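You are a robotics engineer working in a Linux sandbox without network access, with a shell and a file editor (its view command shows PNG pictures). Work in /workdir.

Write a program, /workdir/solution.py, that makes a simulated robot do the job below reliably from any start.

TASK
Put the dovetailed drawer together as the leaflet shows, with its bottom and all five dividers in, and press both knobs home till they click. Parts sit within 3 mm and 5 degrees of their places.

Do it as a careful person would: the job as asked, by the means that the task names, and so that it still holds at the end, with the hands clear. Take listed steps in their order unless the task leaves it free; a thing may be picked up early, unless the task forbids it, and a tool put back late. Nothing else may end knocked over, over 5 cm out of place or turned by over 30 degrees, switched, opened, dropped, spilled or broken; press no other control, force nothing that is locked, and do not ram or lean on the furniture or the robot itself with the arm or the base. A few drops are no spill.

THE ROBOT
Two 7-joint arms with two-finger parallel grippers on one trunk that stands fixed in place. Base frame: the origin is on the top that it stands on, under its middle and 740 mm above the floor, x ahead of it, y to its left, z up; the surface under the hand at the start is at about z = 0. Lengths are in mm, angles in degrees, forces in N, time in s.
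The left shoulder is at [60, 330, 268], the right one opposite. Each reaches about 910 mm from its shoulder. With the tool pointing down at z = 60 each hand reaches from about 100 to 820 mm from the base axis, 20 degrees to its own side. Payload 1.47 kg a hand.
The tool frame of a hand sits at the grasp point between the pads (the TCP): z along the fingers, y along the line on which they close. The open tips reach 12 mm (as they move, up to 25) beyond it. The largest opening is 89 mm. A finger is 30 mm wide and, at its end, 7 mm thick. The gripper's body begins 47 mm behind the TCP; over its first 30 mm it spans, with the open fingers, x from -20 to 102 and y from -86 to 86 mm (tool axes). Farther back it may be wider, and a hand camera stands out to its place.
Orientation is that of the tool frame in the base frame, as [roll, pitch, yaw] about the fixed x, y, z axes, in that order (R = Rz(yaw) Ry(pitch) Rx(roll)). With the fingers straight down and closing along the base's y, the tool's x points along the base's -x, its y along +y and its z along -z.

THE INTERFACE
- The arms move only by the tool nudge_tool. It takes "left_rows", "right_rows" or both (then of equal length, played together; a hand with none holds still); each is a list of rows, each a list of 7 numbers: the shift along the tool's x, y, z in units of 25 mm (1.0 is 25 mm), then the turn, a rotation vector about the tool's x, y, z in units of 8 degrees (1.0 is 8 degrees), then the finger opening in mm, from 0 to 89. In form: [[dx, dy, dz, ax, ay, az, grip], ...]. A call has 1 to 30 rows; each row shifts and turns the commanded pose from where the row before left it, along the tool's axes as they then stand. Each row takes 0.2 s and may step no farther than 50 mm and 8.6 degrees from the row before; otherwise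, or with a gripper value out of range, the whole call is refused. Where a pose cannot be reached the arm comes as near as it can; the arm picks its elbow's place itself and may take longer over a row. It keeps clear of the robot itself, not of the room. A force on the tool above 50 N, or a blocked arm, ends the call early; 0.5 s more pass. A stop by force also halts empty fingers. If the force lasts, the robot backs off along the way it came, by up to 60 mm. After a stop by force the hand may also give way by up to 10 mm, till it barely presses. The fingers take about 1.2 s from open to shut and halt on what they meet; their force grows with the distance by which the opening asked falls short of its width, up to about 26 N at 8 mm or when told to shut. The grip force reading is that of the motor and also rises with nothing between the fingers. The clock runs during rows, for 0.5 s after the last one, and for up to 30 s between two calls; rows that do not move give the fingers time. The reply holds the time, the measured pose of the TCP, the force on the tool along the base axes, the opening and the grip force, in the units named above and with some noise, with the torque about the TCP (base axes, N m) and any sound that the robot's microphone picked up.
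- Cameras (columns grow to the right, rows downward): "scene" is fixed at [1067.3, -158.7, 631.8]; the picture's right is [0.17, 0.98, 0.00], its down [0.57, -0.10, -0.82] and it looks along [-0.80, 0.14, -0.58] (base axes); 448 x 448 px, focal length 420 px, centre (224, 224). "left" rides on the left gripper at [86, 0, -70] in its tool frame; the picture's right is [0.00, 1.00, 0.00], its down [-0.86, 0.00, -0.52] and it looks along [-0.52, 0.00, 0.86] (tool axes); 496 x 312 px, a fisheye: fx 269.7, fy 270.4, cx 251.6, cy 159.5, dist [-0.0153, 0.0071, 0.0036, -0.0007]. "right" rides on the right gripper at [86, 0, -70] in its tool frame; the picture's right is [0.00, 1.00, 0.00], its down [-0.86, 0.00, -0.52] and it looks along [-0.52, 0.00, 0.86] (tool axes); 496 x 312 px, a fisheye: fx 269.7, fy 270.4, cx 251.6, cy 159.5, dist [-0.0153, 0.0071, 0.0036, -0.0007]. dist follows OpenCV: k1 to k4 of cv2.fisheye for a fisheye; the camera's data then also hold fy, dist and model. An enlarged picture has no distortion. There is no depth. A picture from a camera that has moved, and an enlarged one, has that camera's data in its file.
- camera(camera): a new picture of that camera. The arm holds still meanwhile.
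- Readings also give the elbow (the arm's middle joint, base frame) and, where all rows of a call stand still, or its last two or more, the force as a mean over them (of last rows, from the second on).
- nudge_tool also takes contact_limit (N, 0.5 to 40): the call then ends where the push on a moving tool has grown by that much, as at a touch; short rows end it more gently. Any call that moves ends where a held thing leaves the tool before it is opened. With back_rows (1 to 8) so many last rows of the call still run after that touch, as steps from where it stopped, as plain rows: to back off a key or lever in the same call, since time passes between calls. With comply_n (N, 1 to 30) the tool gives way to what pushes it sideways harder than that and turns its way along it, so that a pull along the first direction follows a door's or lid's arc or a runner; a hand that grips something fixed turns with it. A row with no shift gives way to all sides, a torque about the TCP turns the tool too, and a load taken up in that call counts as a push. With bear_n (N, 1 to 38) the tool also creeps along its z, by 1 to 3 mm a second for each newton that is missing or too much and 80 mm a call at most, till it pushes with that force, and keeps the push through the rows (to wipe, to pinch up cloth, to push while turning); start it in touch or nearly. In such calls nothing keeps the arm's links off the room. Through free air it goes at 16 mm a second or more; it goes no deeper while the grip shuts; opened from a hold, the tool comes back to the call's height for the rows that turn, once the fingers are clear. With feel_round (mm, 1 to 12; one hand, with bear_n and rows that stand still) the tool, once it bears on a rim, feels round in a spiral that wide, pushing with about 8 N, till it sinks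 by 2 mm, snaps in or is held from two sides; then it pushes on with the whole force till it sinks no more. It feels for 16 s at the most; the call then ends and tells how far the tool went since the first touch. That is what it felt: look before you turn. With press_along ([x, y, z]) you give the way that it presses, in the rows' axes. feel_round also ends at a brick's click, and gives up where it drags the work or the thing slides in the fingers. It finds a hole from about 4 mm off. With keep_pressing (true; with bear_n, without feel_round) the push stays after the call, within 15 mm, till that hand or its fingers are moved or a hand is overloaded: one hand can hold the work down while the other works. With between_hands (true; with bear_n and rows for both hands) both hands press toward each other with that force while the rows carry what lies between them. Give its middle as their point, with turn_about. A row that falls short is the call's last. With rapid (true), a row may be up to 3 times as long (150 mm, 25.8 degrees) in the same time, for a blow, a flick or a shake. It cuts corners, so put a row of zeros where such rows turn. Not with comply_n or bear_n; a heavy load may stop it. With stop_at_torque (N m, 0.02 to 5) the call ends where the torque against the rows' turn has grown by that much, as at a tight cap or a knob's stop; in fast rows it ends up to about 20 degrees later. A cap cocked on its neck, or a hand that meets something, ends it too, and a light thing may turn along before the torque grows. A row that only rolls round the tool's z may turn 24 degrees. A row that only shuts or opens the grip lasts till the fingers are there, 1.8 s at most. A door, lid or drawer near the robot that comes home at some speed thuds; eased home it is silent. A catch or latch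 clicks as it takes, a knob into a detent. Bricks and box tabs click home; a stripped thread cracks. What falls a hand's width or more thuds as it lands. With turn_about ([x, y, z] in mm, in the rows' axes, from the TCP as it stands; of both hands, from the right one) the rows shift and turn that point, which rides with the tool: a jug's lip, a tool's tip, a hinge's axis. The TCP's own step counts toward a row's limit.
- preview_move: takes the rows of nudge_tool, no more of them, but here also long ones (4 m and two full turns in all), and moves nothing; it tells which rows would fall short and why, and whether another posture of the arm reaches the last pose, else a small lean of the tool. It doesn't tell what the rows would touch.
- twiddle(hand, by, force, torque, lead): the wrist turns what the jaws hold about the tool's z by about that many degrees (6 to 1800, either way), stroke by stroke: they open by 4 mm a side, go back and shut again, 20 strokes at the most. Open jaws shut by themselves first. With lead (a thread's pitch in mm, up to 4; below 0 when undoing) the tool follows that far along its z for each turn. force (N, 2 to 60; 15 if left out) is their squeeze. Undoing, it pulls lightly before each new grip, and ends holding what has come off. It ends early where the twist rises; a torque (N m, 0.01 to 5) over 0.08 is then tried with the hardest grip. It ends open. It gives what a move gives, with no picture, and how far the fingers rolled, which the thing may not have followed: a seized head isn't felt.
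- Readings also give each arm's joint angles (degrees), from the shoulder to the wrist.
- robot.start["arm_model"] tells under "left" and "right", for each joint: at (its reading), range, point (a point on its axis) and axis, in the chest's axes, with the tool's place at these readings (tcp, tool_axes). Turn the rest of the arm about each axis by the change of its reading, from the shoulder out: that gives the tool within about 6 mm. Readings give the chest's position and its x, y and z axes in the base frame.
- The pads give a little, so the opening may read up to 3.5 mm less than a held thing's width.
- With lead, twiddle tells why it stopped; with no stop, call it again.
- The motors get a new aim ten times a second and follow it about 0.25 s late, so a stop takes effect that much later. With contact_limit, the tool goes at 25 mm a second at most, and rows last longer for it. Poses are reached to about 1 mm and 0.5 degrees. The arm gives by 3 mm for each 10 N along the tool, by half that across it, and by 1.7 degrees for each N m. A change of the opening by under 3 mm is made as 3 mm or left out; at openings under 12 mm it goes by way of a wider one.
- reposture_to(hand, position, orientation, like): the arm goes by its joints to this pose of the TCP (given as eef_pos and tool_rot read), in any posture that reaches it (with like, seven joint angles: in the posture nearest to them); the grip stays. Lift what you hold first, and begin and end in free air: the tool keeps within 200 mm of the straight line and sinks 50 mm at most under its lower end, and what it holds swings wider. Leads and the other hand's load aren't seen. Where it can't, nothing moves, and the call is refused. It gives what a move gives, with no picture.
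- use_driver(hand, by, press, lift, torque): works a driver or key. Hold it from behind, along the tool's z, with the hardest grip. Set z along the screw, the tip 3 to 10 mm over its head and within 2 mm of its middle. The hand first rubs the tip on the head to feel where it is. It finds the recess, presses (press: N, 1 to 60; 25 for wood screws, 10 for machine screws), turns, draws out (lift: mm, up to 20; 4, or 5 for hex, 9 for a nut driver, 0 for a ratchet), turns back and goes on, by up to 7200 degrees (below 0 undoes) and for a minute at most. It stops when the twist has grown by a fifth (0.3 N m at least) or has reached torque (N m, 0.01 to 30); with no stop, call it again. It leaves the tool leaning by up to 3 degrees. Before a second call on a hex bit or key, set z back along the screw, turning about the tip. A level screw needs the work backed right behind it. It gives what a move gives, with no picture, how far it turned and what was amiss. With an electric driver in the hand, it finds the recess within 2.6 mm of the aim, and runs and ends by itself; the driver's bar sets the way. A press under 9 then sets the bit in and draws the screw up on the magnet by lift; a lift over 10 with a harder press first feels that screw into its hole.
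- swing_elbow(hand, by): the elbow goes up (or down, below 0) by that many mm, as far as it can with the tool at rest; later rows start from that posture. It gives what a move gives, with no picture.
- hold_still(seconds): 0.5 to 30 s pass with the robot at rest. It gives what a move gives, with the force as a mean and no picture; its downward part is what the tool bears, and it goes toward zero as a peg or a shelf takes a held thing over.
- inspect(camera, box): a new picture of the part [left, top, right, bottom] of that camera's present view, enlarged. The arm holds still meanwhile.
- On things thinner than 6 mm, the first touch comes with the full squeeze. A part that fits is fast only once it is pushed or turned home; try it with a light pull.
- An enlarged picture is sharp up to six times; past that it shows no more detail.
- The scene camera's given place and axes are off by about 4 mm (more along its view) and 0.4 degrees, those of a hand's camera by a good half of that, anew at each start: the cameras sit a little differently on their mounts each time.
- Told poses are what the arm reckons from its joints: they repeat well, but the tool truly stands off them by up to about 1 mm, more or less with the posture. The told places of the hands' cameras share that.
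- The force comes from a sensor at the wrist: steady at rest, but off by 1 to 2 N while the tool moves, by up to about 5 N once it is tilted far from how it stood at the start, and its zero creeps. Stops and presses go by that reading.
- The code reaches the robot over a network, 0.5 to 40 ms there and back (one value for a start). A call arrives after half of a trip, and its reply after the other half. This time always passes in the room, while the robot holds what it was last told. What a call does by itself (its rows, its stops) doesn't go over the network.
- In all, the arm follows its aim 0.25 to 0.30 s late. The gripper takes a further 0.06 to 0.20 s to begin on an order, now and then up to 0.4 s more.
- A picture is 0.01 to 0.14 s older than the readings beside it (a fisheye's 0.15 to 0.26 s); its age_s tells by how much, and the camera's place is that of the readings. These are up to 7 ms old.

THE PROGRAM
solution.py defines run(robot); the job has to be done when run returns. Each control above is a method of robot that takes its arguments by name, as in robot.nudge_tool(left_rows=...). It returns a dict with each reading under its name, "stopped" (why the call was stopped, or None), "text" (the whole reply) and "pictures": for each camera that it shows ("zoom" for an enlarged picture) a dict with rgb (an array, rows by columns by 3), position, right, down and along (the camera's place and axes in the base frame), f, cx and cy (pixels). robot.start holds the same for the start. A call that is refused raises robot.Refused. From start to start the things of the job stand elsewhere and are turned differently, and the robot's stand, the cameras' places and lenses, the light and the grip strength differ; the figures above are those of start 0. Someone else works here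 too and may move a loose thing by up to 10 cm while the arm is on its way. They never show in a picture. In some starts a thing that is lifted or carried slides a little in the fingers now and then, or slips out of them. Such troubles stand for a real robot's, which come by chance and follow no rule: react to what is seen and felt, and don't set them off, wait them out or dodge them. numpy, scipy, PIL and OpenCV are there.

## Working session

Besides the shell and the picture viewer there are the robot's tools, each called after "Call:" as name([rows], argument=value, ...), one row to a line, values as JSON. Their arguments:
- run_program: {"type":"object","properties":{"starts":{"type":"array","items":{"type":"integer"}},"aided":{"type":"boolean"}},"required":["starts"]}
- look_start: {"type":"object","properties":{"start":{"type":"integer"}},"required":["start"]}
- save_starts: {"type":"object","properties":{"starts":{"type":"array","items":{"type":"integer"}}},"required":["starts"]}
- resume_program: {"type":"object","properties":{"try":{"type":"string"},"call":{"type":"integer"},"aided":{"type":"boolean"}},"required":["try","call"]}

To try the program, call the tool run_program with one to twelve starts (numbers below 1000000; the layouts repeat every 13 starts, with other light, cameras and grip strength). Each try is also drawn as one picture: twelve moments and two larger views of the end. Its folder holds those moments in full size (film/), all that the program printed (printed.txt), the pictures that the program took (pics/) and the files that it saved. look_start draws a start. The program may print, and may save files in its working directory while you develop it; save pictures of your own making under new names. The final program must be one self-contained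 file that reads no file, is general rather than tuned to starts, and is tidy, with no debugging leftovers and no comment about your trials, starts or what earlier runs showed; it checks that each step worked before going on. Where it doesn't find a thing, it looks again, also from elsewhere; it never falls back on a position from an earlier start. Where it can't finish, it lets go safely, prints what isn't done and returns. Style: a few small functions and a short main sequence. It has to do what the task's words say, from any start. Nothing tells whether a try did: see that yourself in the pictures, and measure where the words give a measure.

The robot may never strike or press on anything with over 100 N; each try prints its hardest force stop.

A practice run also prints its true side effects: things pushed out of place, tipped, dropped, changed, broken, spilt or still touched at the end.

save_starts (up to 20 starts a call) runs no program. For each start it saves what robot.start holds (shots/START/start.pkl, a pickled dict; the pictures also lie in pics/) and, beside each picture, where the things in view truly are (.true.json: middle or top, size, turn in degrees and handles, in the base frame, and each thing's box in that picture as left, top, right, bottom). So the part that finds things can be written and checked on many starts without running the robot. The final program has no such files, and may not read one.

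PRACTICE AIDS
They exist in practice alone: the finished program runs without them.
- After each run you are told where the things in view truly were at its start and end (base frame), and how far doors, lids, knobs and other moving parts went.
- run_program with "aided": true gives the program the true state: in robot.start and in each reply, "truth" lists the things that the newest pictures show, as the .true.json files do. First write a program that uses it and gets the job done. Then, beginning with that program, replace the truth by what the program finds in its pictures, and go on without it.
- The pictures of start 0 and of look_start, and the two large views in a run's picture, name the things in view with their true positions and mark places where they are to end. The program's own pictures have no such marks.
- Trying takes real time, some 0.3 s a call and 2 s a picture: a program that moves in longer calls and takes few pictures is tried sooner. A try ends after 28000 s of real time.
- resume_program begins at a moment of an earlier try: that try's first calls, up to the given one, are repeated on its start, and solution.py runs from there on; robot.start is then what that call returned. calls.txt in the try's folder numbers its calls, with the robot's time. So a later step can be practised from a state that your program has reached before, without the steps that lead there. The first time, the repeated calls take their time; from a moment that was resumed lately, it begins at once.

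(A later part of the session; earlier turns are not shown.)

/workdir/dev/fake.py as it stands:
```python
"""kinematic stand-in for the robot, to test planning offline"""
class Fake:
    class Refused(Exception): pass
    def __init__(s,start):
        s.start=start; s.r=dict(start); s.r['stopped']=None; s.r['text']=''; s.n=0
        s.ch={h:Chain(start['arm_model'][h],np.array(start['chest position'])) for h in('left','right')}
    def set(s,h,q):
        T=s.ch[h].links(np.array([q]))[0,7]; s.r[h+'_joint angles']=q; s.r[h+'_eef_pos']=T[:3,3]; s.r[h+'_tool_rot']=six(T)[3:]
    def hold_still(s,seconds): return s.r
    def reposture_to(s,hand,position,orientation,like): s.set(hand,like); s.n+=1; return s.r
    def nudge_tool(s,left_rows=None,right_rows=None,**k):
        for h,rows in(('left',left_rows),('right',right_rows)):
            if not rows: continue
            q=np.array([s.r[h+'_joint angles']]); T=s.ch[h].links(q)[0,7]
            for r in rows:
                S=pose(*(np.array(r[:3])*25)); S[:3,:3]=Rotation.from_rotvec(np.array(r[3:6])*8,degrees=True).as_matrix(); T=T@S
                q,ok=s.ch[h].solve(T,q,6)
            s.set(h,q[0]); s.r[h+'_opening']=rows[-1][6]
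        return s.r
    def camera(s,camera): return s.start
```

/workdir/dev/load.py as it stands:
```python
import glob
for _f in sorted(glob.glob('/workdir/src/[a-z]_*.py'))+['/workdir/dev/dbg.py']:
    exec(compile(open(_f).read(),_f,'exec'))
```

View /workdir/runs/033_start65/film.png

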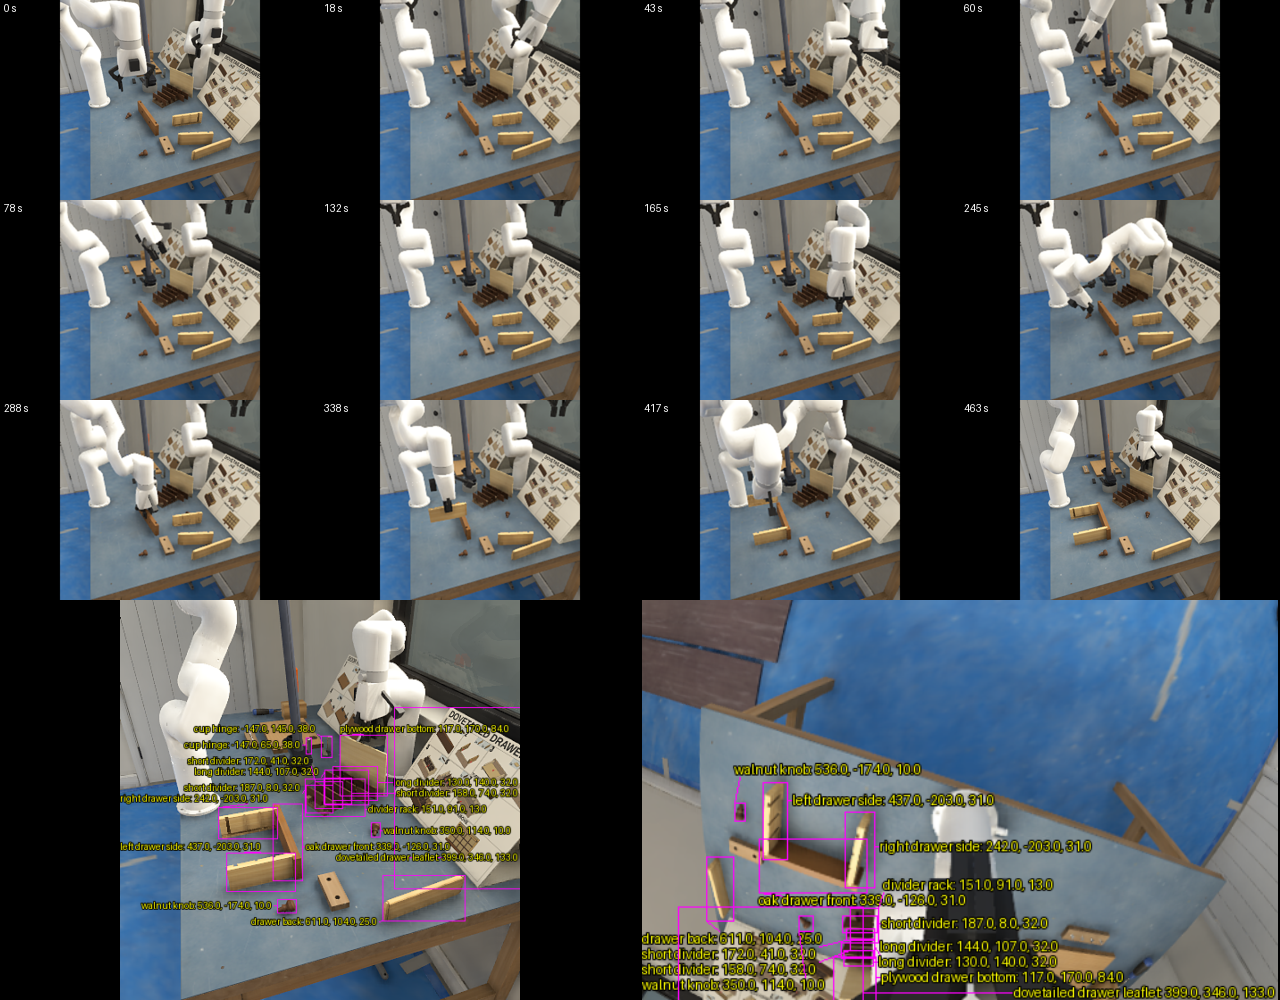

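```bash
cd /workdir; grep -h "leant\|touched\|brushed" runs/033_*/log.txt | cut -c1-20,170-400; grep -n "CORNER\|LEFT\|FEEL\|Setback\|>> \|bottom 0\|bottom 1" runs/033_start60/log.txt | awk -F: '$1>0' | sed -n '/slide_in_bottom/,$p' | cut -d: -f2- | cut -c1-110 | head -150
```

```text
340 462s    nudge l er arm leant on something, up to 32 N']
299 407s >> slide_in_bottom bottom
299 407s >> pick left bottom
308 418s        bottom 0.71 err [ 0.3 -0.1  0.8] yaw -0.3 tilt 93
313 420s        bottom 0.81 err [ 0.1 -0.3  1. ] yaw -0.3 tilt 93
323 431s >> hand_over left
323 431s >> meeting left
336 451s        bottom 0.95 err [-0.5  2.8  1. ] yaw -0.5 tilt 179
341 454s        bottom 0.91 err [0.7 2.9 0.9] yaw -1.0 tilt 179
346 456s        bottom 0.99 err [0.7 3.  1.3] yaw -1.0 tilt 179
378 493s        bottom 0.94 err [0.8 2.9 2.6] yaw -0.5 tilt 140
385 496s        bottom 0.94 err [0.8 2.9 3.3] yaw -0.4 tilt 140
394 501s        bottom 0.88 err [0.8 3.  2.6] yaw 0.0 tilt 142
405 506s        bottom 0.85 err [1.  3.1 1.7] yaw 0.0 tilt 142
409 511s CORNER [ 2.2  0.  -1.   2.2  0.   0. ] [0.  0.1 0.1 0.  0.  0.1]
410 512s CORNER [ 2.2  0.  -2.   2.2  0.   0. ] [-0.1 -0.2 -0.3 -0.1 -0.   0.3]
411 513s CORNER [ 2.2  0.  -3.   2.2  0.   0. ] [-0.  -0.1 -0.1 -0.   0.   0. ]
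412 515s CORNER [ 2.2  0.  -4.   2.2  0.   0. ] [-0.   0.  -0.1 -0.   0.1  0.1]
413 516s CORNER [ 2.2  0.  -5.   2.2  0.   0. ] [ 0.   0.1  0.3  0.  -0.  -0.1]
414 517s CORNER [ 2.2  0.  -6.   2.2  0.   0. ] [-0.1  0.1  0.  -0.1 -0.   0.3]
415 519s CORNER [ 2.2  0.  -7.   2.2  0.   0. ] [-0.1  0.1  0.1 -0.1 -0.1  0.3]
416 520s CORNER [ 2.2  0.  -8.   2.2  0.   0. ] [-0.1  0.1 -0.  -0.1 -0.   0.3]
417 522s CORNER [ 2.2  0.  -9.   2.2  0.   0. ] [-0.1  0.1 -0.1 -0.1 -0.   0.3]
418 523s CORNER [  2.2   0.  -10.    2.2   0.    0. ] [-0.2 -0.  -0.3 -0.2 -0.1  0.4]
419 524s CORNER [  2.2   0.  -11.    2.2   0.    0. ] [-0.1  0.2  0.1 -0.1 -0.1  0.2]
420 526s CORNER [  2.2   0.  -12.    2.2   0.    0. ] [ 0.1  0.3  0.5  0.1 -0.1 -0.4]
421 527s CORNER [  2.2   0.  -13.    2.2   0.    0. ] [0.  0.3 0.2 0.  0.  0. ]
422 528s CORNER [  2.2   0.  -14.    2.2   0.    0. ] [-0.2  0.2 -0.5 -0.2  0.   0.6]
423 530s CORNER [  2.2   0.  -15.    2.2   0.    0. ] [-0.1  0.1 -0.  -0.1 -0.1  0.3]
424 531s CORNER [  2.2   0.  -16.    2.2   0.    0. ] [-0.1 -0.1  0.1 -0.1 -0.1  0.3]
425 532s CORNER [  1.6   0.  -16.    1.6   0.    0. ] [-0.2  0.1 -0.5 -0.2 -0.1  0.7]
426 534s CORNER [  1.   0. -16.   1.   0.   0.] [-0.2  0.1 -0.4 -0.2 -0.2  0.6]
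427 535s CORNER [  0.4   0.  -16.    0.4   0.    0. ] [-0.1  0.2  0.2 -0.1 -0.1  0.1]
428 537s CORNER [ -0.2   0.  -16.   -0.2   0.    0. ] [-0.   0.3  0.5 -0.  -0.1  0.1]
429 538s CORNER [ -0.8   0.  -16.   -0.8   0.    0. ] [-0.1  0.1  0.1 -0.1 -0.2  0.2]
430 539s CORNER [ -1.4   0.  -16.   -1.4   0.    0. ] [-0.   0.2  0.3 -0.  -0.2  0.1]
431 541s CORNER [ -2.   0. -16.  -2.   0.   0.] [-0.   0.2  0.3 -0.  -0.2  0.1]
432 542s CORNER [ -2.6   0.  -16.   -2.6   0.    0. ] [-0.1  0.2  0.1 -0.1 -0.2  0.3]
433 543s CORNER [ -3.2   0.  -16.   -3.2   0.    0. ] [-0.   0.4 -0.1 -0.  -0.2  0.4]
434 545s CORNER [ -3.2   0.  -16.   -3.2   0.   -1. ] [-0.1  0.5 -0.1 -0.1 -0.1  0.6]
435 546s CORNER [ -3.2   0.  -16.   -3.2   0.   -2. ] [-0.1  0.4  0.1 -0.1 -0.1  0.4]
436 548s CORNER [ -3.2   0.  -16.   -3.2   0.   -3. ] [-0.1  0.3  0.1 -0.1 -0.   0.5]
437 549s CORNER [ -3.2   0.  -16.   -3.2   0.   -4. ] [-0.1  0.3 -0.3 -0.1 -0.1  0.6]
438 550s CORNER [ -3.2   0.  -16.   -3.2   0.   -5. ] [-0.1  0.3 -0.  -0.1 -0.1  0.4]
439 552s CORNER [ -3.2   0.  -16.   -3.2   0.   -6. ] [-0.1  0.4 -0.4 -0.1 -0.1  0.8]
440 553s CORNER [ -3.2   0.  -16.   -3.2   0.   -7. ] [-0.1  0.4  0.2 -0.1 -0.1  0.4]
441 554s CORNER [ -3.2   0.  -16.   -3.2   0.   -8. ] [-0.1  0.3 -0.2 -0.1 -0.1  0.5]
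442 556s CORNER [ -3.2   0.  -16.   -3.2   0.   -9. ] [-0.1  0.1 -0.  -0.1 -0.1  0.4]
443 557s CORNER [ -3.2   0.  -16.   -3.2   0.  -10. ] [-0.   0.1 -0.1 -0.   0.1  0.4]
444 558s CORNER [ -3.2   0.  -16.   -3.2   0.  -11. ] [-0.1  0.1 -0.1 -0.1  0.1  0.4]
445 560s CORNER [ -3.2   0.  -16.   -3.2   0.  -12. ] [-0.1  0.3 -0.1 -0.1  0.2  0.8]
446 561s CORNER [ -3.2   0.  -16.   -3.2   0.  -13. ] [-0.1  0.2 -0.1 -0.1  0.2  0.7]
447 562s CORNER [ -3.2   0.  -16.   -3.2   0.  -14. ] [0.1 0.2 0.4 0.1 0.2 0.2]
448 564s CORNER [ -3.2   0.  -16.   -3.2   0.  -15. ] [-0.   0.3  0.1 -0.   0.2  0.5]
449 565s CORNER [ -3.2   0.  -16.   -3.2   0.  -16. ] [0.1 0.3 0.5 0.1 0.2 0.1]
450 567s CORNER [ -2.5   0.1 -16.   -2.5   0.1 -16. ] [ 0.1  0.2  0.5  0.1  0.1 -0. ]
451 568s CORNER [ -1.8   0.2 -16.   -1.8   0.1 -16. ] [-0.1  0.1 -0.  -0.1  0.1  0.5]
452 570s CORNER [ -1.3   0.2 -16.   -1.3   0.1 -16. ] [-0.2 -0.  -0.  -0.2  0.2  0.5]
453 571s CORNER [ -1.    0.2 -16.   -1.    0.2 -16. ] [-0.1  0.   0.  -0.1  0.2  0.6]
464 598s        bottom 0.88 err [1.6 3.5 1.8] yaw -0.1 tilt 141
464 598s        bottom 0.91 err [1.6 3.5 2.5] yaw -0.2 tilt 141
464 598s        bottom 0.90 err [1.7 3.5 2.8] yaw -0.1 tilt 141
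464 598s LEFT bottom [2.5 4.7] 3.0
465 603s FEEL 3.6 2.8 [-1.  -2.8  0.3]
466 608s FEEL 3.6 2.7 [-0.6 -2.5  0.5]
467 613s FEEL 3.6 2.7 [-1.4 -3.2  0.4]
469 621s FEEL 3.6 2.7 [-0.8 -2.4  0.5]
479 632s        bottom 0.46 err [4.8 2.9 1.4] yaw -0.2 tilt 142
479 632s        bottom 0.84 err [1.6 2.9 2.3] yaw -0.8 tilt 142
479 632s        bottom 0.83 err [1.3 2.9 2.2] yaw -0.9 tilt 142
490 640s        bottom 0.85 err [0.9 2.1 1.5] yaw -0.1 tilt 143
495 645s CORNER [ 1.2  0.  -1.   1.2  0.   0. ] [-0.1 -0.1 -0.1 -0.1 -0.1  0.4]
496 646s CORNER [ 1.2  0.  -2.   1.2  0.   0. ] [-0.  -0.1  0.1 -0.  -0.1 -0.1]
497 647s CORNER [ 1.2  0.  -3.   1.2  0.   0. ] [ 0.  -0.1 -0.   0.  -0.2  0.1]
498 649s CORNER [ 1.2  0.  -4.   1.2  0.   0. ] [ 0.  -0.1  0.1  0.  -0.1  0.1]
499 650s CORNER [ 1.2  0.  -5.   1.2  0.   0. ] [ 0.1  0.   0.7  0.1 -0.1 -0.1]
500 652s CORNER [ 1.2  0.  -6.   1.2  0.   0. ] [ 0.1  0.1  0.4  0.1 -0.1 -0. ]
501 653s CORNER [ 1.2  0.  -7.   1.2  0.   0. ] [ 0.  -0.   0.3  0.  -0.   0.1]
502 654s CORNER [ 1.2  0.  -8.   1.2  0.   0. ] [ 0.  -0.2  0.2  0.  -0.1 -0. ]
503 656s CORNER [ 1.2  0.  -9.   1.2  0.   0. ] [-0.  -0.1  0.1 -0.  -0.   0.2]
504 657s CORNER [  1.2   0.  -10.    1.2   0.    0. ] [ 0.1 -0.1  0.3  0.1 -0.1 -0.1]
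505 658s CORNER [  1.2   0.  -11.    1.2   0.    0. ] [ 0.1 -0.2  0.3  0.1 -0.1 -0.2]
506 660s CORNER [  1.2   0.  -12.    1.2   0.    0. ] [ 0.  -0.1  0.4  0.  -0.1 -0. ]
507 661s CORNER [  1.2   0.  -13.    1.2   0.    0. ] [ 0.  -0.   0.5  0.  -0.   0.1]
508 662s CORNER [  1.2   0.  -14.    1.2   0.    0. ] [-0.1 -0.1  0.1 -0.1 -0.1  0.4]
509 664s CORNER [  1.2   0.  -15.    1.2   0.    0. ] [-0.   0.   0.3 -0.  -0.1  0.1]
510 665s CORNER [  1.2   0.  -16.    1.2   0.    0. ] [-0.  -0.3  0.3 -0.  -0.2  0.1]
511 666s CORNER [  0.6   0.  -16.    0.6   0.    0. ] [ 0.1 -0.3  0.6  0.1 -0.1 -0.2]
512 668s CORNER [  0.   0. -16.   0.   0.   0.] [-0.  -0.3  0.  -0.  -0.2  0.2]
513 669s CORNER [ -0.6   0.  -16.   -0.6   0.    0. ] [-0.  -0.3  0.1 -0.  -0.2  0.2]
514 671s CORNER [ -1.2   0.  -16.   -1.2   0.    0. ] [-0.  -0.2  0.1 -0.  -0.2  0.3]
515 672s CORNER [ -1.8   0.  -16.   -1.8   0.    0. ] [ 0.1 -0.2  0.5  0.1 -0.1 -0. ]
516 673s CORNER [ -2.4   0.  -16.   -2.4   0.    0. ] [ 0.1 -0.1  0.4  0.1 -0.1 -0. ]
517 675s CORNER [ -3.   0. -16.  -3.   0.   0.] [ 0.1 -0.2  0.5  0.1 -0.  -0.1]
518 676s CORNER [ -3.6   0.  -16.   -3.6   0.    0. ] [ 0.1 -0.2  0.4  0.1  0.  -0. ]
519 678s CORNER [ -3.6   0.  -16.   -3.6   0.   -1. ] [ 0.1 -0.2  0.5  0.1  0.  -0.1]
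520 679s CORNER [ -3.6   0.  -16.   -3.6   0.   -2. ] [ 0.1 -0.1  0.3  0.1 -0.1 -0.1]
521 680s CORNER [ -3.6   0.  -16.   -3.6   0.   -3. ] [ 0.1 -0.3  0.4  0.1 -0.  -0.1]
522 682s CORNER [ -3.6   0.  -16.   -3.6   0.   -4. ] [ 0.1 -0.5  0.2  0.1 -0.1 -0. ]
523 683s CORNER [ -3.6   0.  -16.   -3.6   0.   -5. ] [-0.   0.  -0.4 -0.  -0.1  0.7]
524 684s CORNER [ -3.6   0.  -16.   -3.6   0.   -6. ] [-0.   0.  -0.2 -0.   0.   0.8]
525 686s CORNER [ -3.6   0.  -16.   -3.6   0.   -7. ] [-0.1  0.5  0.2 -0.1  0.   2.5]
526 687s CORNER [ -3.7   0.  -16.   -3.7   0.6  -6.5] [ 0.   0.2  0.   0.  -0.2  0.5]
527 688s CORNER [ -3.7   0.  -16.   -3.7   0.6  -7.5] [-0.1  0.3 -0.3 -0.1 -0.   2.5]
528 690s CORNER [ -3.7   0.  -16.   -3.7   1.2  -7. ] [-0.1  0.2 -0.2 -0.1 -0.   0.7]
529 691s CORNER [ -3.7   0.  -16.   -3.7   1.2  -8. ] [-0.1  0.3 -0.2 -0.1 -0.2  2.2]
530 692s CORNER [ -3.8   0.  -16.   -3.8   1.8  -8. ] [-0.1  0.4 -0.2 -0.1 -0.3  1.6]
531 694s CORNER [ -3.8   0.  -16.   -3.8   2.4  -8. ] [-0.   0.5 -0.1 -0.  -0.4  1.4]
532 695s CORNER [ -3.9   0.  -16.   -3.9   3.   -8. ] [ 0.1 -0.   0.4  0.1 -0.1 -0.2]
533 697s CORNER [ -3.9   0.  -16.   -3.9   3.   -9. ] [-0.  -0.1  0.2 -0.  -0.1  0.4]
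534 698s CORNER [ -3.9   0.  -16.   -3.9   3.  -10. ] [ 0.  -0.1  0.4  0.  -0.1  0.2]
535 699s CORNER [ -3.9   0.  -16.   -3.9   3.  -11. ] [ 0.1 -0.1  0.5  0.1 -0.3 -0.1]
536 701s CORNER [ -3.9   0.  -16.   -3.9   3.  -12. ] [ 0.   0.1  0.3  0.  -0.3 -0.1]
537 702s CORNER [ -3.9   0.  -16.   -3.9   3.  -13. ] [ 0.2 -0.1  0.7  0.2  0.  -0.4]
538 704s CORNER [ -3.9   0.  -16.   -3.9   3.  -14. ] [ 0.1  0.3  0.7  0.1 -0.2 -0.1]
539 705s CORNER [ -3.9   0.  -16.   -3.9   3.  -15. ] [ 0.2 -0.   0.6  0.2 -0.2 -0.2]
540 706s CORNER [ -3.9   0.  -16.   -3.9   3.  -16. ] [ 0.1  0.   0.3  0.1 -0.3 -0.1]
541 708s CORNER [ -3.2   0.  -16.   -3.2   2.9 -16. ] [ 0.1  0.   0.4  0.1 -0.3 -0.1]
542 709s CORNER [ -2.5   0.  -16.   -2.5   2.8 -16. ] [ 0.   0.1  0.2  0.  -0.3 -0. ]
543 710s CORNER [ -1.8   0.  -16.   -1.8   2.6 -16. ] [ 0.1  0.1  0.7  0.1 -0.2 -0.2]
544 712s CORNER [ -1.2   0.1 -16.   -1.2   2.5 -16. ] [ 0.1  0.1  0.6  0.1 -0.3 -0.1]
555 738s        bottom 0.89 err [0.8 3.3 1.2] yaw -0.0 tilt 143
555 738s        bottom 0.91 err [0.6 3.3 1.5] yaw -0.1 tilt 143
555 738s        bottom 0.89 err [0.6 3.3 2. ] yaw -0.1 tilt 143
555 738s LEFT bottom [2.4 5.4] 4.4
556 744s FEEL 3.9 3.5 [-1.2 -2.7  0.6]
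557 749s FEEL 3.9 3.4 [-2.7 -3.8  1.2]
558 754s FEEL 3.9 3.4 [-2.3 -4.4  1.6]
560 761s FEEL 3.9 3.6 [-1.4 -2.5  1. ]
570 772s        bottom 0.83 err [5.7 2.8 3.1] yaw -0.5 tilt 143
570 772s        bottom 0.59 err [1.2 2.7 3.9] yaw -0.4 tilt 143
570 772s        bottom 0.60 err [0.9 2.7 3.8] yaw -0.2 tilt 143
582 780s        bottom 0.85 err [5.  3.4 3.2] yaw -0.3 tilt 143
582 780s        bottom 0.84 err [4.4 3.4 3.1] yaw -0.4 tilt 143
582 780s        bottom 0.84 err [3.8 3.4 3.3] yaw -0.4 tilt 143
596 788s        bottom 0.85 err [1.6 2.9 2.7] yaw -0.2 tilt 143
602 794s CORNER [ 3.2  0.  -1.   3.2  0.   0. ] [ 0.   0.2  0.   0.   0.1 -0.2]
603 796s CORNER [ 3.2  0.  -2.   3.2  0.   0. ] [ 0.1  0.1  0.3  0.1  0.1 -0.4]
604 797s CORNER [ 3.2  0.  -3.   3.2  0.   0. ] [-0.   0.1 -0.1 -0.   0.1 -0. ]
605 798s CORNER [ 3.2  0.  -4.   3.2  0.   0. ] [-0.1  0.2 -0.3 -0.1  0.1  0.2]
606 800s CORNER [ 3.2  0.  -5.   3.2  0.   0. ] [-0.   0.1 -0.2 -0.   0.2  0.1]
607 801s CORNER [ 3.2  0.  -6.   3.2  0.   0. ] [-0.   0.1  0.  -0.  -0.   0.1]
608 802s CORNER [ 3.2  0.  -7.   3.2  0.   0. ] [-0.  -0.1 -0.1 -0.   0.1  0.1]
609 804s CORNER [ 3.2  0.  -8.   3.2  0.   0. ] [-0.  -0.   0.  -0.   0.1  0.1]
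610 805s CORNER [ 3.2  0.  -9.   3.2  0.   0. ] [-0.1 -0.1 -0.1 -0.1  0.   0.2]
611 807s CORNER [  3.2   0.  -10.    3.2   0.    0. ] [-0.2 -0.1 -0.4 -0.2 -0.   0.4]
612 808s CORNER [  3.2   0.  -11.    3.2   0.    0. ] [-0.1  0.1 -0.1 -0.1  0.1  0.2]
613 809s CORNER [  3.2   0.  -12.    3.2   0.    0. ] [-0.  -0.   0.  -0.   0.1  0.1]
614 811s CORNER [  3.2   0.  -13.    3.2   0.    0. ] [-0.1 -0.1 -0.1 -0.1  0.1  0.2]
615 812s CORNER [  3.2   0.  -14.    3.2   0.    0. ] [-0.  -0.1  0.2 -0.   0.   0.1]
616 813s CORNER [  3.2   0.  -15.    3.2   0.    0. ] [ 0.   0.1  0.3  0.   0.1 -0.2]
```

```bash
cd /workdir; cat dev/fl.py; awk '$1>=453 && $1<=470' runs/033_start60/log.txt | cut -c1-330; grep -n "LEFT bottom\|Setback" runs/033_start60/log.txt runs/029_*/log.txt | cut -c1-100
```

```text
"""fl.py run from to [m]: the last fit of each call in short, with events (m: also moves)"""
import sys,re
run,a,b=sys.argv[1],int(sys.argv[2]),int(sys.argv[3]); out=[]; moves=len(sys.argv)>4
sq=lambda s:re.sub(r' +',' ',s).replace('[ ','[').replace(' ]',']').replace('-0. ','0 ').replace('0. ','0 ').replace('. ',' ').replace('.]',']')
for l in open(f'/workdir/runs/{run}/log.txt'):
    m=re.match(r'(\d+) \d+s (.*)',l)
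    if not m or not a<=int(m[1])<=b: continue
    n,t=m[1],m[2]
    if t.startswith('FIT#'):
        if out and out[-1].startswith(n+' F'): out.pop()
        out.append(f"{n} F{t.split()[0][4:]}/{t.split()[1]}v")
    elif re.match(r' {5,}[a-z]',t):
        k=re.match(r' +([a-z ]+) (\d\.\d\d)(?: err (\[.*\]) yaw (\S+) tilt (\S+))?',t)
        nm=''.join(w[0] for w in k[1].split()) if ' ' in k[1] else k[1][:3]
        out[-1]+=sq(f" {nm} {k[2][1:] if k[2][0]=='0' else '1'}"+(f"{k[3]}{k[4]}"+(f"/{k[5]}" if k[5] not in('0','90') else '') if k[3] and 'divider' not in k[1] else ''))
    elif re.match(r'(>>|LEFT|PROUD|FEEL|KNOB|Setb|REFUSED|LOCATE|ENDED)',t): out.append(n+' '+sq(t)[:150])
    elif moves and re.match(r' +(nudge|repos)',t):
        t=re.sub(r'the force on the tool changed by as much as was asked.*','TOUCH',t).replace(' limNone','').replace('stopped in row','@'); t=re.sub(r' M \[.*?\]','',t); t=t if sys.argv[4]=='q' else re.sub(r' q \[.*?\]','',t)
        out.append(n+sq(t)[:170])
print('\n'.join(out))
453 571s    nudge r n4 limNone pos [383.7  -5.8 188.9] rot [-128.1   -0.5   -0.3] F [-0.5 -2.3  0.6] M [-0.1, -0.07, -0.02] o 4.9 q [ 32  -9  -1 145  79  43 -31]   
453 571s CORNER [ -1.    0.2 -16.   -1.    0.2 -16. ] [-0.1  0.   0.  -0.1  0.2  0.6]
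454 577s    nudge r n30 lim5 pos [384.1  23.2 166.4] rot [-128.2   -0.6   -0.2] F [-0.4 -2.6  0.3] M [-0.12, -0.07, 0.0] o 5.2 q [ 35  -3   1 142  86  39 -35]   
455 584s    nudge r n30 lim5 pos [384.3  51.7 144.3] rot [-128.3   -0.5   -0.2] F [-0.6 -3.1  0.7] M [-0.17, -0.08, 0.05] o 5.2 q [ 36   4   3 139  92  37 -39]   
456 590s    nudge r n30 lim5 pos [384.3  79.2 122.4] rot [-128.3   -0.4    0. ] F [-2.3 -3.3  0.7] M [-0.18, -0.03, 0.05] o 5.2 q [ 38  10   5 134  97  34 -43]   
457 596s    nudge r n29 lim5 pos [384.7  98.7 106.8] rot [-128.4   -0.5    0.1] F [-1.2 -2.3  0.6] M [-0.1, -0.06, 0.03] o 4.9 q [ 39  14   6 131 100  33 -46] stopped in row 23 (right hand): the force on the tool changed by as much as was asked; the commanded pose now lies on the row's line, as far along as the tool got  ["stopp
464 598s FIT#28 5 views; drawer: moved [0.7 0.2 0.5 0.3 0.1 0.1]; witness: moved [-0.3 -0.2 -1.2 -0.2  0.1  0.2]; left side: moved [ 0.   0.  -0.4  0.1  0.6  0.5]; right side: moved [ 0.  -0.  -0.3  0.1 -0.5  0.1]; bottom: moved [-0.1  0.1  0.2 -0.5 -1.  -0.1];
464 598s        front 0.99 err [ 1.1 -0.  -3.6] yaw -0.1 tilt 129
464 598s        left side 0.54 err [ 1.  -1.  -1.4] yaw 0.1 tilt 39
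464 598s        right side 0.98 err [ 0.1 -1.2 -1.9] yaw -0.2 tilt 39
464 598s        bottom 0.88 err [1.6 3.5 1.8] yaw -0.1 tilt 141
464 598s FIT#29 5 views; drawer: moved [-0.1 -0.1  0.6  0.3 -0.  -0.5]; witness: moved [-0.2  2.1  0.3 -0.3  0.2  0.4]; left side: moved [ 0.   0.  -3.1  0.2 -0.5  0.7]; right side: moved [ 0.   0.   0.1  0.1 -0.8 -0.4]; bottom: moved [-0.   0.1 -0.5 -0.5 -1.  -0.1];
464 598s        front 0.91 err [ 0.1 -0.4 -3.5] yaw -0.6 tilt 129
464 598s        left side 0.52 err [ 1.2 -0.5 -2.9] yaw -0.3 tilt 39
464 598s        right side 0.96 err [-1.3 -1.6 -0.9] yaw -1.6 tilt 39
464 598s        bottom 0.91 err [1.6 3.5 2.5] yaw -0.2 tilt 141
464 598s FIT#30 5 views; drawer: moved [ 0.9  0.5 -0.   0.2  0.   0.3]; witness: moved [-0.3 -0.8 -0.4  0.1  0.2 -0.1]; left side: moved [ 0.   0.  -0.2 -0.2  0.2 -0. ]; right side: moved [ 0.   0.  -0.3  0.1  0.2  0.3]; bottom: moved [-0.  -0.  -0.3 -0.  -0.1 -0. ];
464 598s        front 0.99 err [ 1.1 -0.  -3.6] yaw -0.3 tilt 129
464 598s        left side 0.81 err [ 1. -1. -3.] yaw 0.1 tilt 39
464 598s        right side 0.93 err [-0.2 -1.7 -1.2] yaw -0.7 tilt 39
464 598s        bottom 0.90 err [1.7 3.5 2.8] yaw -0.1 tilt 141
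464 598s LEFT bottom [2.5 4.7] 3.0
465 603s    nudge r n16 limNone pos [384.4  99.9 106.9] rot [-128.2   -0.4   -0.4] F [-1.  -2.8  0.3] M [-0.06, -0.04, -0.03] o 4.9 q [ 39  14   6 131 101  33 -46]   
465 603s FEEL 3.6 2.8 [-1.  -2.8  0.3]
466 608s    nudge r n23 limNone pos [384.2 100.  107. ] rot [-128.1   -0.5   -0.4] F [-0.6 -2.5  0.5] M [-0.08, -0.15, -0.04] o 4.9 q [ 39  14   6 131 101  33 -46]   
466 608s FEEL 3.6 2.7 [-0.6 -2.5  0.5]
467 613s    nudge r n24 limNone pos [384.3  99.5 106.9] rot [-128.1   -0.5   -0.4] F [-1.4 -3.2  0.4] M [-0.02, -0.09, -0.01] o 4.9 q [ 39  14   6 131 101  33 -46]   
467 613s FEEL 3.6 2.7 [-1.4 -3.2  0.4]
468 620s    nudge r n30 limNone pos [384.3  99.9 106.9] rot [-128.1   -0.5   -0.4] F [-0.8 -2.6  0.5] M [-0.02, -0.11, -0.03] o 4.9 q [ 39  14   6 131 101  33 -46]   
469 621s    nudge r n1 limNone pos [384.3  99.6 106.7] rot [-128.1   -0.5   -0.4] F [-0.8 -2.4  0.5] M [-0.02, -0.07, -0.02] o 4.9 q [ 39  14   6 131 102  33 -46]   
469 621s FEEL 3.6 2.7 [-0.8 -2.4  0.5]
470 627s    nudge r n30 limNone pos [386.3   8.7 180.2] rot [-128.2   -0.6   -0.6] F [-1.1 -1.4  0.5] M [-0.15, -0.18, -0.13] o 5.2 q [ 32  -6   1 144  82  41 -32]   
runs/033_start60/log.txt:451:464 598s LEFT bottom [2.5 4.7] 3.0
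runs/033_start60/log.txt:609:555 738s LEFT bottom [2.4 5.4] 4.4
runs/033_start60/log.txt:774:659 884s LEFT bottom [1.9 6. ] 3.5
runs/033_start60/log.txt:817:706 941s Setback: the bottom does not go in. @706
runs/033_start60/log.txt:981:812 1054s LEFT bottom [121.8 120.1] 22.5
runs/033_start60/log.txt:1005:825 1090s LEFT bottom [2. 4.] 12.6
runs/033_start60/log.txt:1151:909 1216s LEFT bottom [36.9 35.3] 18.8
runs/033_start60/log.txt:1324:1011 1357s LEFT bottom [0.9 1. ] 4.9
runs/033_start60/log.txt:1372:1050 1416s Setback: the bottom does not go in. @1050
runs/033_start60/log.txt:1537:1156 1547s LEFT bottom [3.1 3.2] 2.4
runs/033_start60/log.txt:1693:1241 1677s LEFT bottom [12.6 27.3] 17.1
runs/033_start60/log.txt:1857:1341 1819s LEFT bottom [0.  1.4] 6.9
runs/033_start60/log.txt:1889:1361 1868s Setback: the bottom is not to be seen between the fingers. 
runs/033_start60/log.txt:2049:1475 2010s LEFT bottom [1.6 4.4] 3.3
runs/029_start45/log.txt:566:509 711s LEFT bottom [148.2 131.3] 18.0
runs/029_start45/log.txt:802:589 831s Setback: the drawer is not where it was. @589
runs/029_start45/log.txt:1565:886 1129s Setback: the bottom does not go in. @886
runs/029_start45/log.txt:1575:892 1142s Setback: no arm can bring the bottom to its place. @892
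runs/029_start45/log.txt:1579:892 1142s Setback: no arm can bring the bottom to its place. @892
runs/029_start46/log.txt:201:249 466s Setback: the left side is not where it was. @249
runs/029_start46/log.txt:446:584 1137s Setback: the fingers meet something on their way to the left 
runs/029_start46/log.txt:624:824 1527s Setback: the fingers meet something on their way to the left 
runs/029_start46/log.txt:895:1171 2104s Setback: the fingers meet something on their way to the left
runs/029_start47/log.txt:425:458 641s LEFT bottom [ 1.4 -0.8] 2.2
runs/029_start47/log.txt:1507:1207 1527s Setback: the knob is not where it was. @1207
runs/029_start47/log.txt:1510:1208 1529s Setback: the left arm finds no way back. @1208
runs/029_start47/log.txt:1512:1208 1529s Setback: the left arm finds no way back. @1208
runs/029_start47/log.txt:1514:1208 1529s Setback: the left arm finds no way back. @1208
runs/029_start48/log.txt:226:289 478s Setback: the right side has slipped out of the left hand. @289
runs/029_start48/log.txt:581:643 1020s LEFT bottom [-0.9  0.3] 2.7
runs/029_start48/log.txt:603:657 1037s Setback: the bottom is not in its seat. @657
runs/029_start48/log.txt:696:795 1333s Setback: no arm can bring the bottom to its place. @795
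runs/029_start48/log.txt:778:919 1560s Setback: no arm can bring the bottom to its place. @919
runs/029_start49/log.txt:424:461 664s LEFT bottom [ 0.3 -0.4] 1.9
runs/029_start49/log.txt:446:475 684s Setback: the bottom is not in its seat. @475
runs/029_start49/log.txt:543:622 1005s Setback: no arm can bring the bottom to its place. @622
runs/029_start49/log.txt:636:765 1307s Setback: no arm can bring the bottom to its place. @765
runs/029_start49/log.txt:719:898 1550s Setback: no arm can bring the bottom to its place. @898
runs/029_start50/log.txt:422:475 688s LEFT bottom [2.6 1.4] 2.2
runs/029_start51/log.txt:291:355 543s Setback: the hands cannot meet with the bottom. @355
runs/029_start51/log.txt:433:482 689s LEFT bottom [-0.9  0.3] 2.1
runs/029_start51/log.txt:516:532 748s Setback: the bottom does not go home. @532
runs/029_start51/log.txt:628:691 1077s Setback: no arm can bring the bottom to its place. @691
runs/029_start51/log.txt:735:838 1380s Setback: no arm can bring the bottom to its place. @838
runs/029_start52/log.txt:282:350 512s Setback: the right arm finds no clear way. @350
runs/029_start52/log.txt:368:472 784s Setback: the right arm finds no clear way. @472
runs/029_start52/log.txt:444:584 1028s Setback: the right arm finds no clear way. @584
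runs/029_start52/log.txt:531:707 1257s Setback: the right arm finds no clear way. @707
runs/029_start53/log.txt:649:598 806s LEFT bottom [ 0.2 -0.1] 1.0
runs/029_start53/log.txt:1571:1011 1283s Setback: the long divider is not to be seen between the fin
runs/029_start53/log.txt:1655:1045 1335s Setback: the long divider is not to be seen between the fin
runs/029_start53/log.txt:1739:1079 1395s Setback: the long divider is not to be seen between the fin
runs/029_start53/log.txt:2474:1467 1889s Setback: the long divider does not go in. @1467
runs/029_start54/log.txt:497:521 718s LEFT bottom [1.7 1. ] 0.7
runs/029_start55/log.txt:542:530 717s LEFT bottom [-1.3  1.4] 3.2
runs/029_start55/log.txt:1333:1020 1297s Setback: no arm can bring the short divider to its place. @
runs/029_start55/log.txt:1807:1297 1674s Setback: the short divider does not go in. @1297
runs/029_start55/log.txt:2188:1497 1853s Setback: the short divider does not go in. @1497
runs/029_start55/log.txt:2530:1698 2037s Setback: the short divider does not go in. @1698
runs/029_start56/log.txt:662:644 858s LEFT bottom [2.1 1.7] 1.8
```

```bash
cd /workdir; python3 dev/fl.py 033_start60 660 830 | cut -c1-220; awk '$1>=740 && $1<=812' runs/033_start60/log.txt | grep "CORNER\|lim5" | cut -c1-150 | awk 'NR%3==0 || /lim5/'
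```

```text
660 FEEL 3.9 3.9 [-2.6 -2.1 1.2]
661 FEEL 3.9 4.0 [-1.9 -1.4 1]
662 FEEL 3.9 4.0 [-2.6 -2.3 1]
664 FEEL 3.9 3.7 [-1.8 -2.4 1.4]
674 F46/6v fro .97[-1 1.2 -4.6]0.7/129 ls .88[1 0.8 -2.5]-0.6/37 rs .93[0.4 -0.1 -3.5]-0.6/37 bot .72[1.5 3.4 3.1]0.2/143
685 F47/6v fro .98[0.6 0.9 -4.1]0.5/129 ls .91[0.4 0 -2.8]-0.7/37 rs .89[0.2 0.3 -3.4]-0.6/37 bot .87[1.1 2.5 2.8]0.1/143
697 F48/6v fro .97[0.6 1 -4.2]0.5/129 ls .89[0.6 0 -2.8]-0.6/37 rs .89[0.5 0.4 -3.4]-0.5/37 bot .86[0.9 3.2 2.7]0.1/143
706 Setback: the bottom does not go in @706
706 >> stand_clear
708 >> slide_in_bottom bottom
714 F51/1v fro 1[0.6 1.9 0.5]0.0 ls .88[1.4 -1.5 0.6]-0.5 rs .94[0.2 -0.3 0.6]0.4
728 F52/5v fro .86[-1.3 -0.6 -3.9]-0.1/129 ls .83[0.5 -0.2 -2.8]-1.4/38 rs .70[0.2 0.1 -3.5]-0.5/38 bot .88[1.8 2.5 5.2]0.4/140
735 F53/5v fro .88[-1.3 -0.2 -3.9]-0.4/129 ls .82[1.2 -0.2 -2.7]-1.3/38 rs .87[-1.3 0.8 -3]-0.8/38 bot .95[0.9 2.6 0.4]-0.0/140
744 F54/6v fro .99[-0.5 -0.3 -4.2]-0.3/129 ls .84[0.6 -0.3 -3.3]-0.6/38 rs .86[-1 0.4 -3.1]-0.4/38 bot .89[1.3 2.4 1.8]0.4/143
757 F55/6v fro .99[-0.6 -0.1 -4.1]-0.2/129 ls .83[-0.2 -0.1 -2.8]-0.6/38 rs .89[-0.7 0.6 -3.2]-0.3/38 bot .86[1.6 2.6 2.5]0.5/142
812 F58/4v fro .98[-0.5 0.1 -4.3]-0.2/130 ls .90[0.6 -0.5 1.5]0.9/41 rs .52[-1 5.8 -3.8]6.2/41 bot .88[1.2 3.6 2.3]0.3/141
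812 LEFT bottom [121.8 120.1] 22.5
813 FEEL 120.7 120.0 [-0.8 -2.8 -0.3]
814 FEEL 120.7 117.7 [-0.8 -2.4 -0.5]
825 F61/5v fro .99[-0.3 -0.6 -3.7]0.2/129 ls .52[0.8 0.1 -1.6]-0.3/38 rs .26[-1.5 5.6 -8.5]5.1/38 bot .94[0.5 3.5 2]-0.3/142
825 LEFT bottom [2 4] 12.6
826 FEEL 2.9 3.0 [-0.1 -2.5 -0.1]
827 FEEL 2.9 2.9 [-0.5 -2.1 -0.4]
828 FEEL 2.9 2.8 [-0.3 -3.1 0.4]
830 FEEL 2.9 2.6 [-0.1 -2.5 -0.3]
763 991s CORNER [ 2.2  0.  -3.   2.2  0.   0. ] [ 0.1 -0.2  0.3  0.1 -0.1 -0.3]
766 995s CORNER [ 2.2  0.  -6.   2.2  0.   0. ] [-0.   0.2 -0.1 -0.  -0.   0.1]
769 999s CORNER [ 2.2  0.  -9.   2.2  0.   0. ] [-0.1  0.3 -0.1 -0.1 -0.   0.3]
772 1004s CORNER [  2.2   0.  -12.    2.2   0.    0. ] [-0.1  0.3 -0.3 -0.1  0.   0.4]
775 1008s CORNER [  2.2   0.  -15.    2.2   0.    0. ] [-0.1  0.2 -0.  -0.1 -0.1  0.2]
778 1012s CORNER [  1.   0. -16.   1.   0.   0.] [ 0.   0.4 -0.1  0.  -0.1  0.1]
781 1016s CORNER [ -0.8   0.  -16.   -0.8   0.    0. ] [ 0.   0.4  0.   0.  -0.1  0.1]
784 1020s CORNER [ -2.6   0.  -16.   -2.6   0.    0. ] [-0.   0.3 -0.  -0.  -0.1  0.3]
787 1024s CORNER [ -3.2   0.  -16.   -3.2   0.   -2. ] [-0.   0.2 -0.1 -0.  -0.2  0.3]
790 1028s CORNER [ -3.2   0.  -16.   -3.2   0.   -5. ] [-0.1  0.1 -0.  -0.1 -0.3  0.2]
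793 1032s CORNER [ -3.2   0.  -16.   -3.2   0.   -8. ] [ 0.   0.2  0.1  0.   0.2 -0.1]
796 1036s CORNER [ -3.2   0.  -16.   -3.2   0.  -11. ] [ 0.   0.3 -0.2  0.   0.3  0.1]
799 1040s CORNER [ -3.2   0.  -16.   -3.2   0.  -14. ] [-0.   0.3 -0.2 -0.   0.2  0.2]
802 1044s CORNER [ -2.5   0.2 -16.   -2.5   0.1 -16. ] [ 0.   0.5 -0.2  0.   0.2  0.2]
805 1049s CORNER [ -0.9   0.6 -16.   -0.9   0.4 -16. ] [ 0.   0.  -0.1  0.   0.2  0. ]
806 1052s    nudge r n30 lim5 pos [389.8   7.9 179.7] rot [-127.8   -2.8   -2.1] F [-1.3 -1.1 -1.3] M [-0.24, -0.21, -0.1] o 5.2 q [ 37  -6  -3 144  8
```

```bash
cd /workdir; cat dev/rf.py | head -30; python3 dev/rf.py 033_start60 58
```

```text
"""replay of logged fits: Replay(run).at(i) -> views,bodies,free,search"""
import os; os.environ['OPENBLAS_NUM_THREADS']='1'
exec(open('/workdir/dev/load.py').read()); exec(open('/workdir/dev/fake.py').read())
class Replay:
    def __init__(s,d):
        s.d=glob.glob(f'/workdir/runs/{d}')[0]; s.cell=Cell(Fake(pickle.load(open(s.d+'/start.pkl','rb')))); s.kit=Kit(); s.cell.parts=s.kit.parts
        s.B=s.kit.parts+[s.kit.drawer]+[x for a in s.cell.arms for x in(a.hand,a.camera,a.witness)]; s.F=pickle.load(open(s.d+'/fits.pkl','rb'))
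        calls=[l.split() for l in open(s.d+'/calls.txt')]; shots=[int(c[0]) for c in calls if c[3] in('camera','inspect')]
        fs=sorted((f for f in glob.glob(s.d+'/pics/*.png') if '/000_' not in f),key=lambda f:int(os.path.basename(f).split('_')[0]))
        if 'runs/018' in s.d:
            ref=[int(l.split()[0]) for l in open(s.d+'/log.txt') if 'REFUSED' in l]
            for r in ref: shots=[n+(n>=r) for n in shots]
        shots=shots[-len(fs):]; s.files={f"{n:03d}_{os.path.basename(f)[:-4].split('_')[1]}":f for n,f in zip(shots,fs)}
    def set(s,snap):
        for b,(T,p,pv,bx) in zip(s.B,snap): b.local,b.parent,b.pivot,b.boxes=T,None if p is None else s.B[p],pv,bx
    def pic(s,p): return dict(p,rgb=np.array(Image.open(s.files[p['file']]).convert('RGB')))
    def at(s,i,when='after'):
        f=s.F[i]; s.set(f[when])
        return [View(s.pic(p),s.B[c],{s.B[h]:T for h,T in H.items()}) for p,c,H in f['views']],s.cell.bodies,{s.B[k]:u for k,u in f['free'].items()},f['search']
if __name__=='__main__':
    os.path.exists('pics/m.png') and os.remove('pics/m.png')
    R=Replay(sys.argv[1]); ims=[]
    for i in map(int,sys.argv[2:]):
        V,B,free,_=R.at(i); sh=[b for b in B if len(b.points) and any(b.rides(f) for f in free)]
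        ims+=[overlay(v,B,sh,1) for v in V]
    tile(ims,min(3,len(ims)))
```

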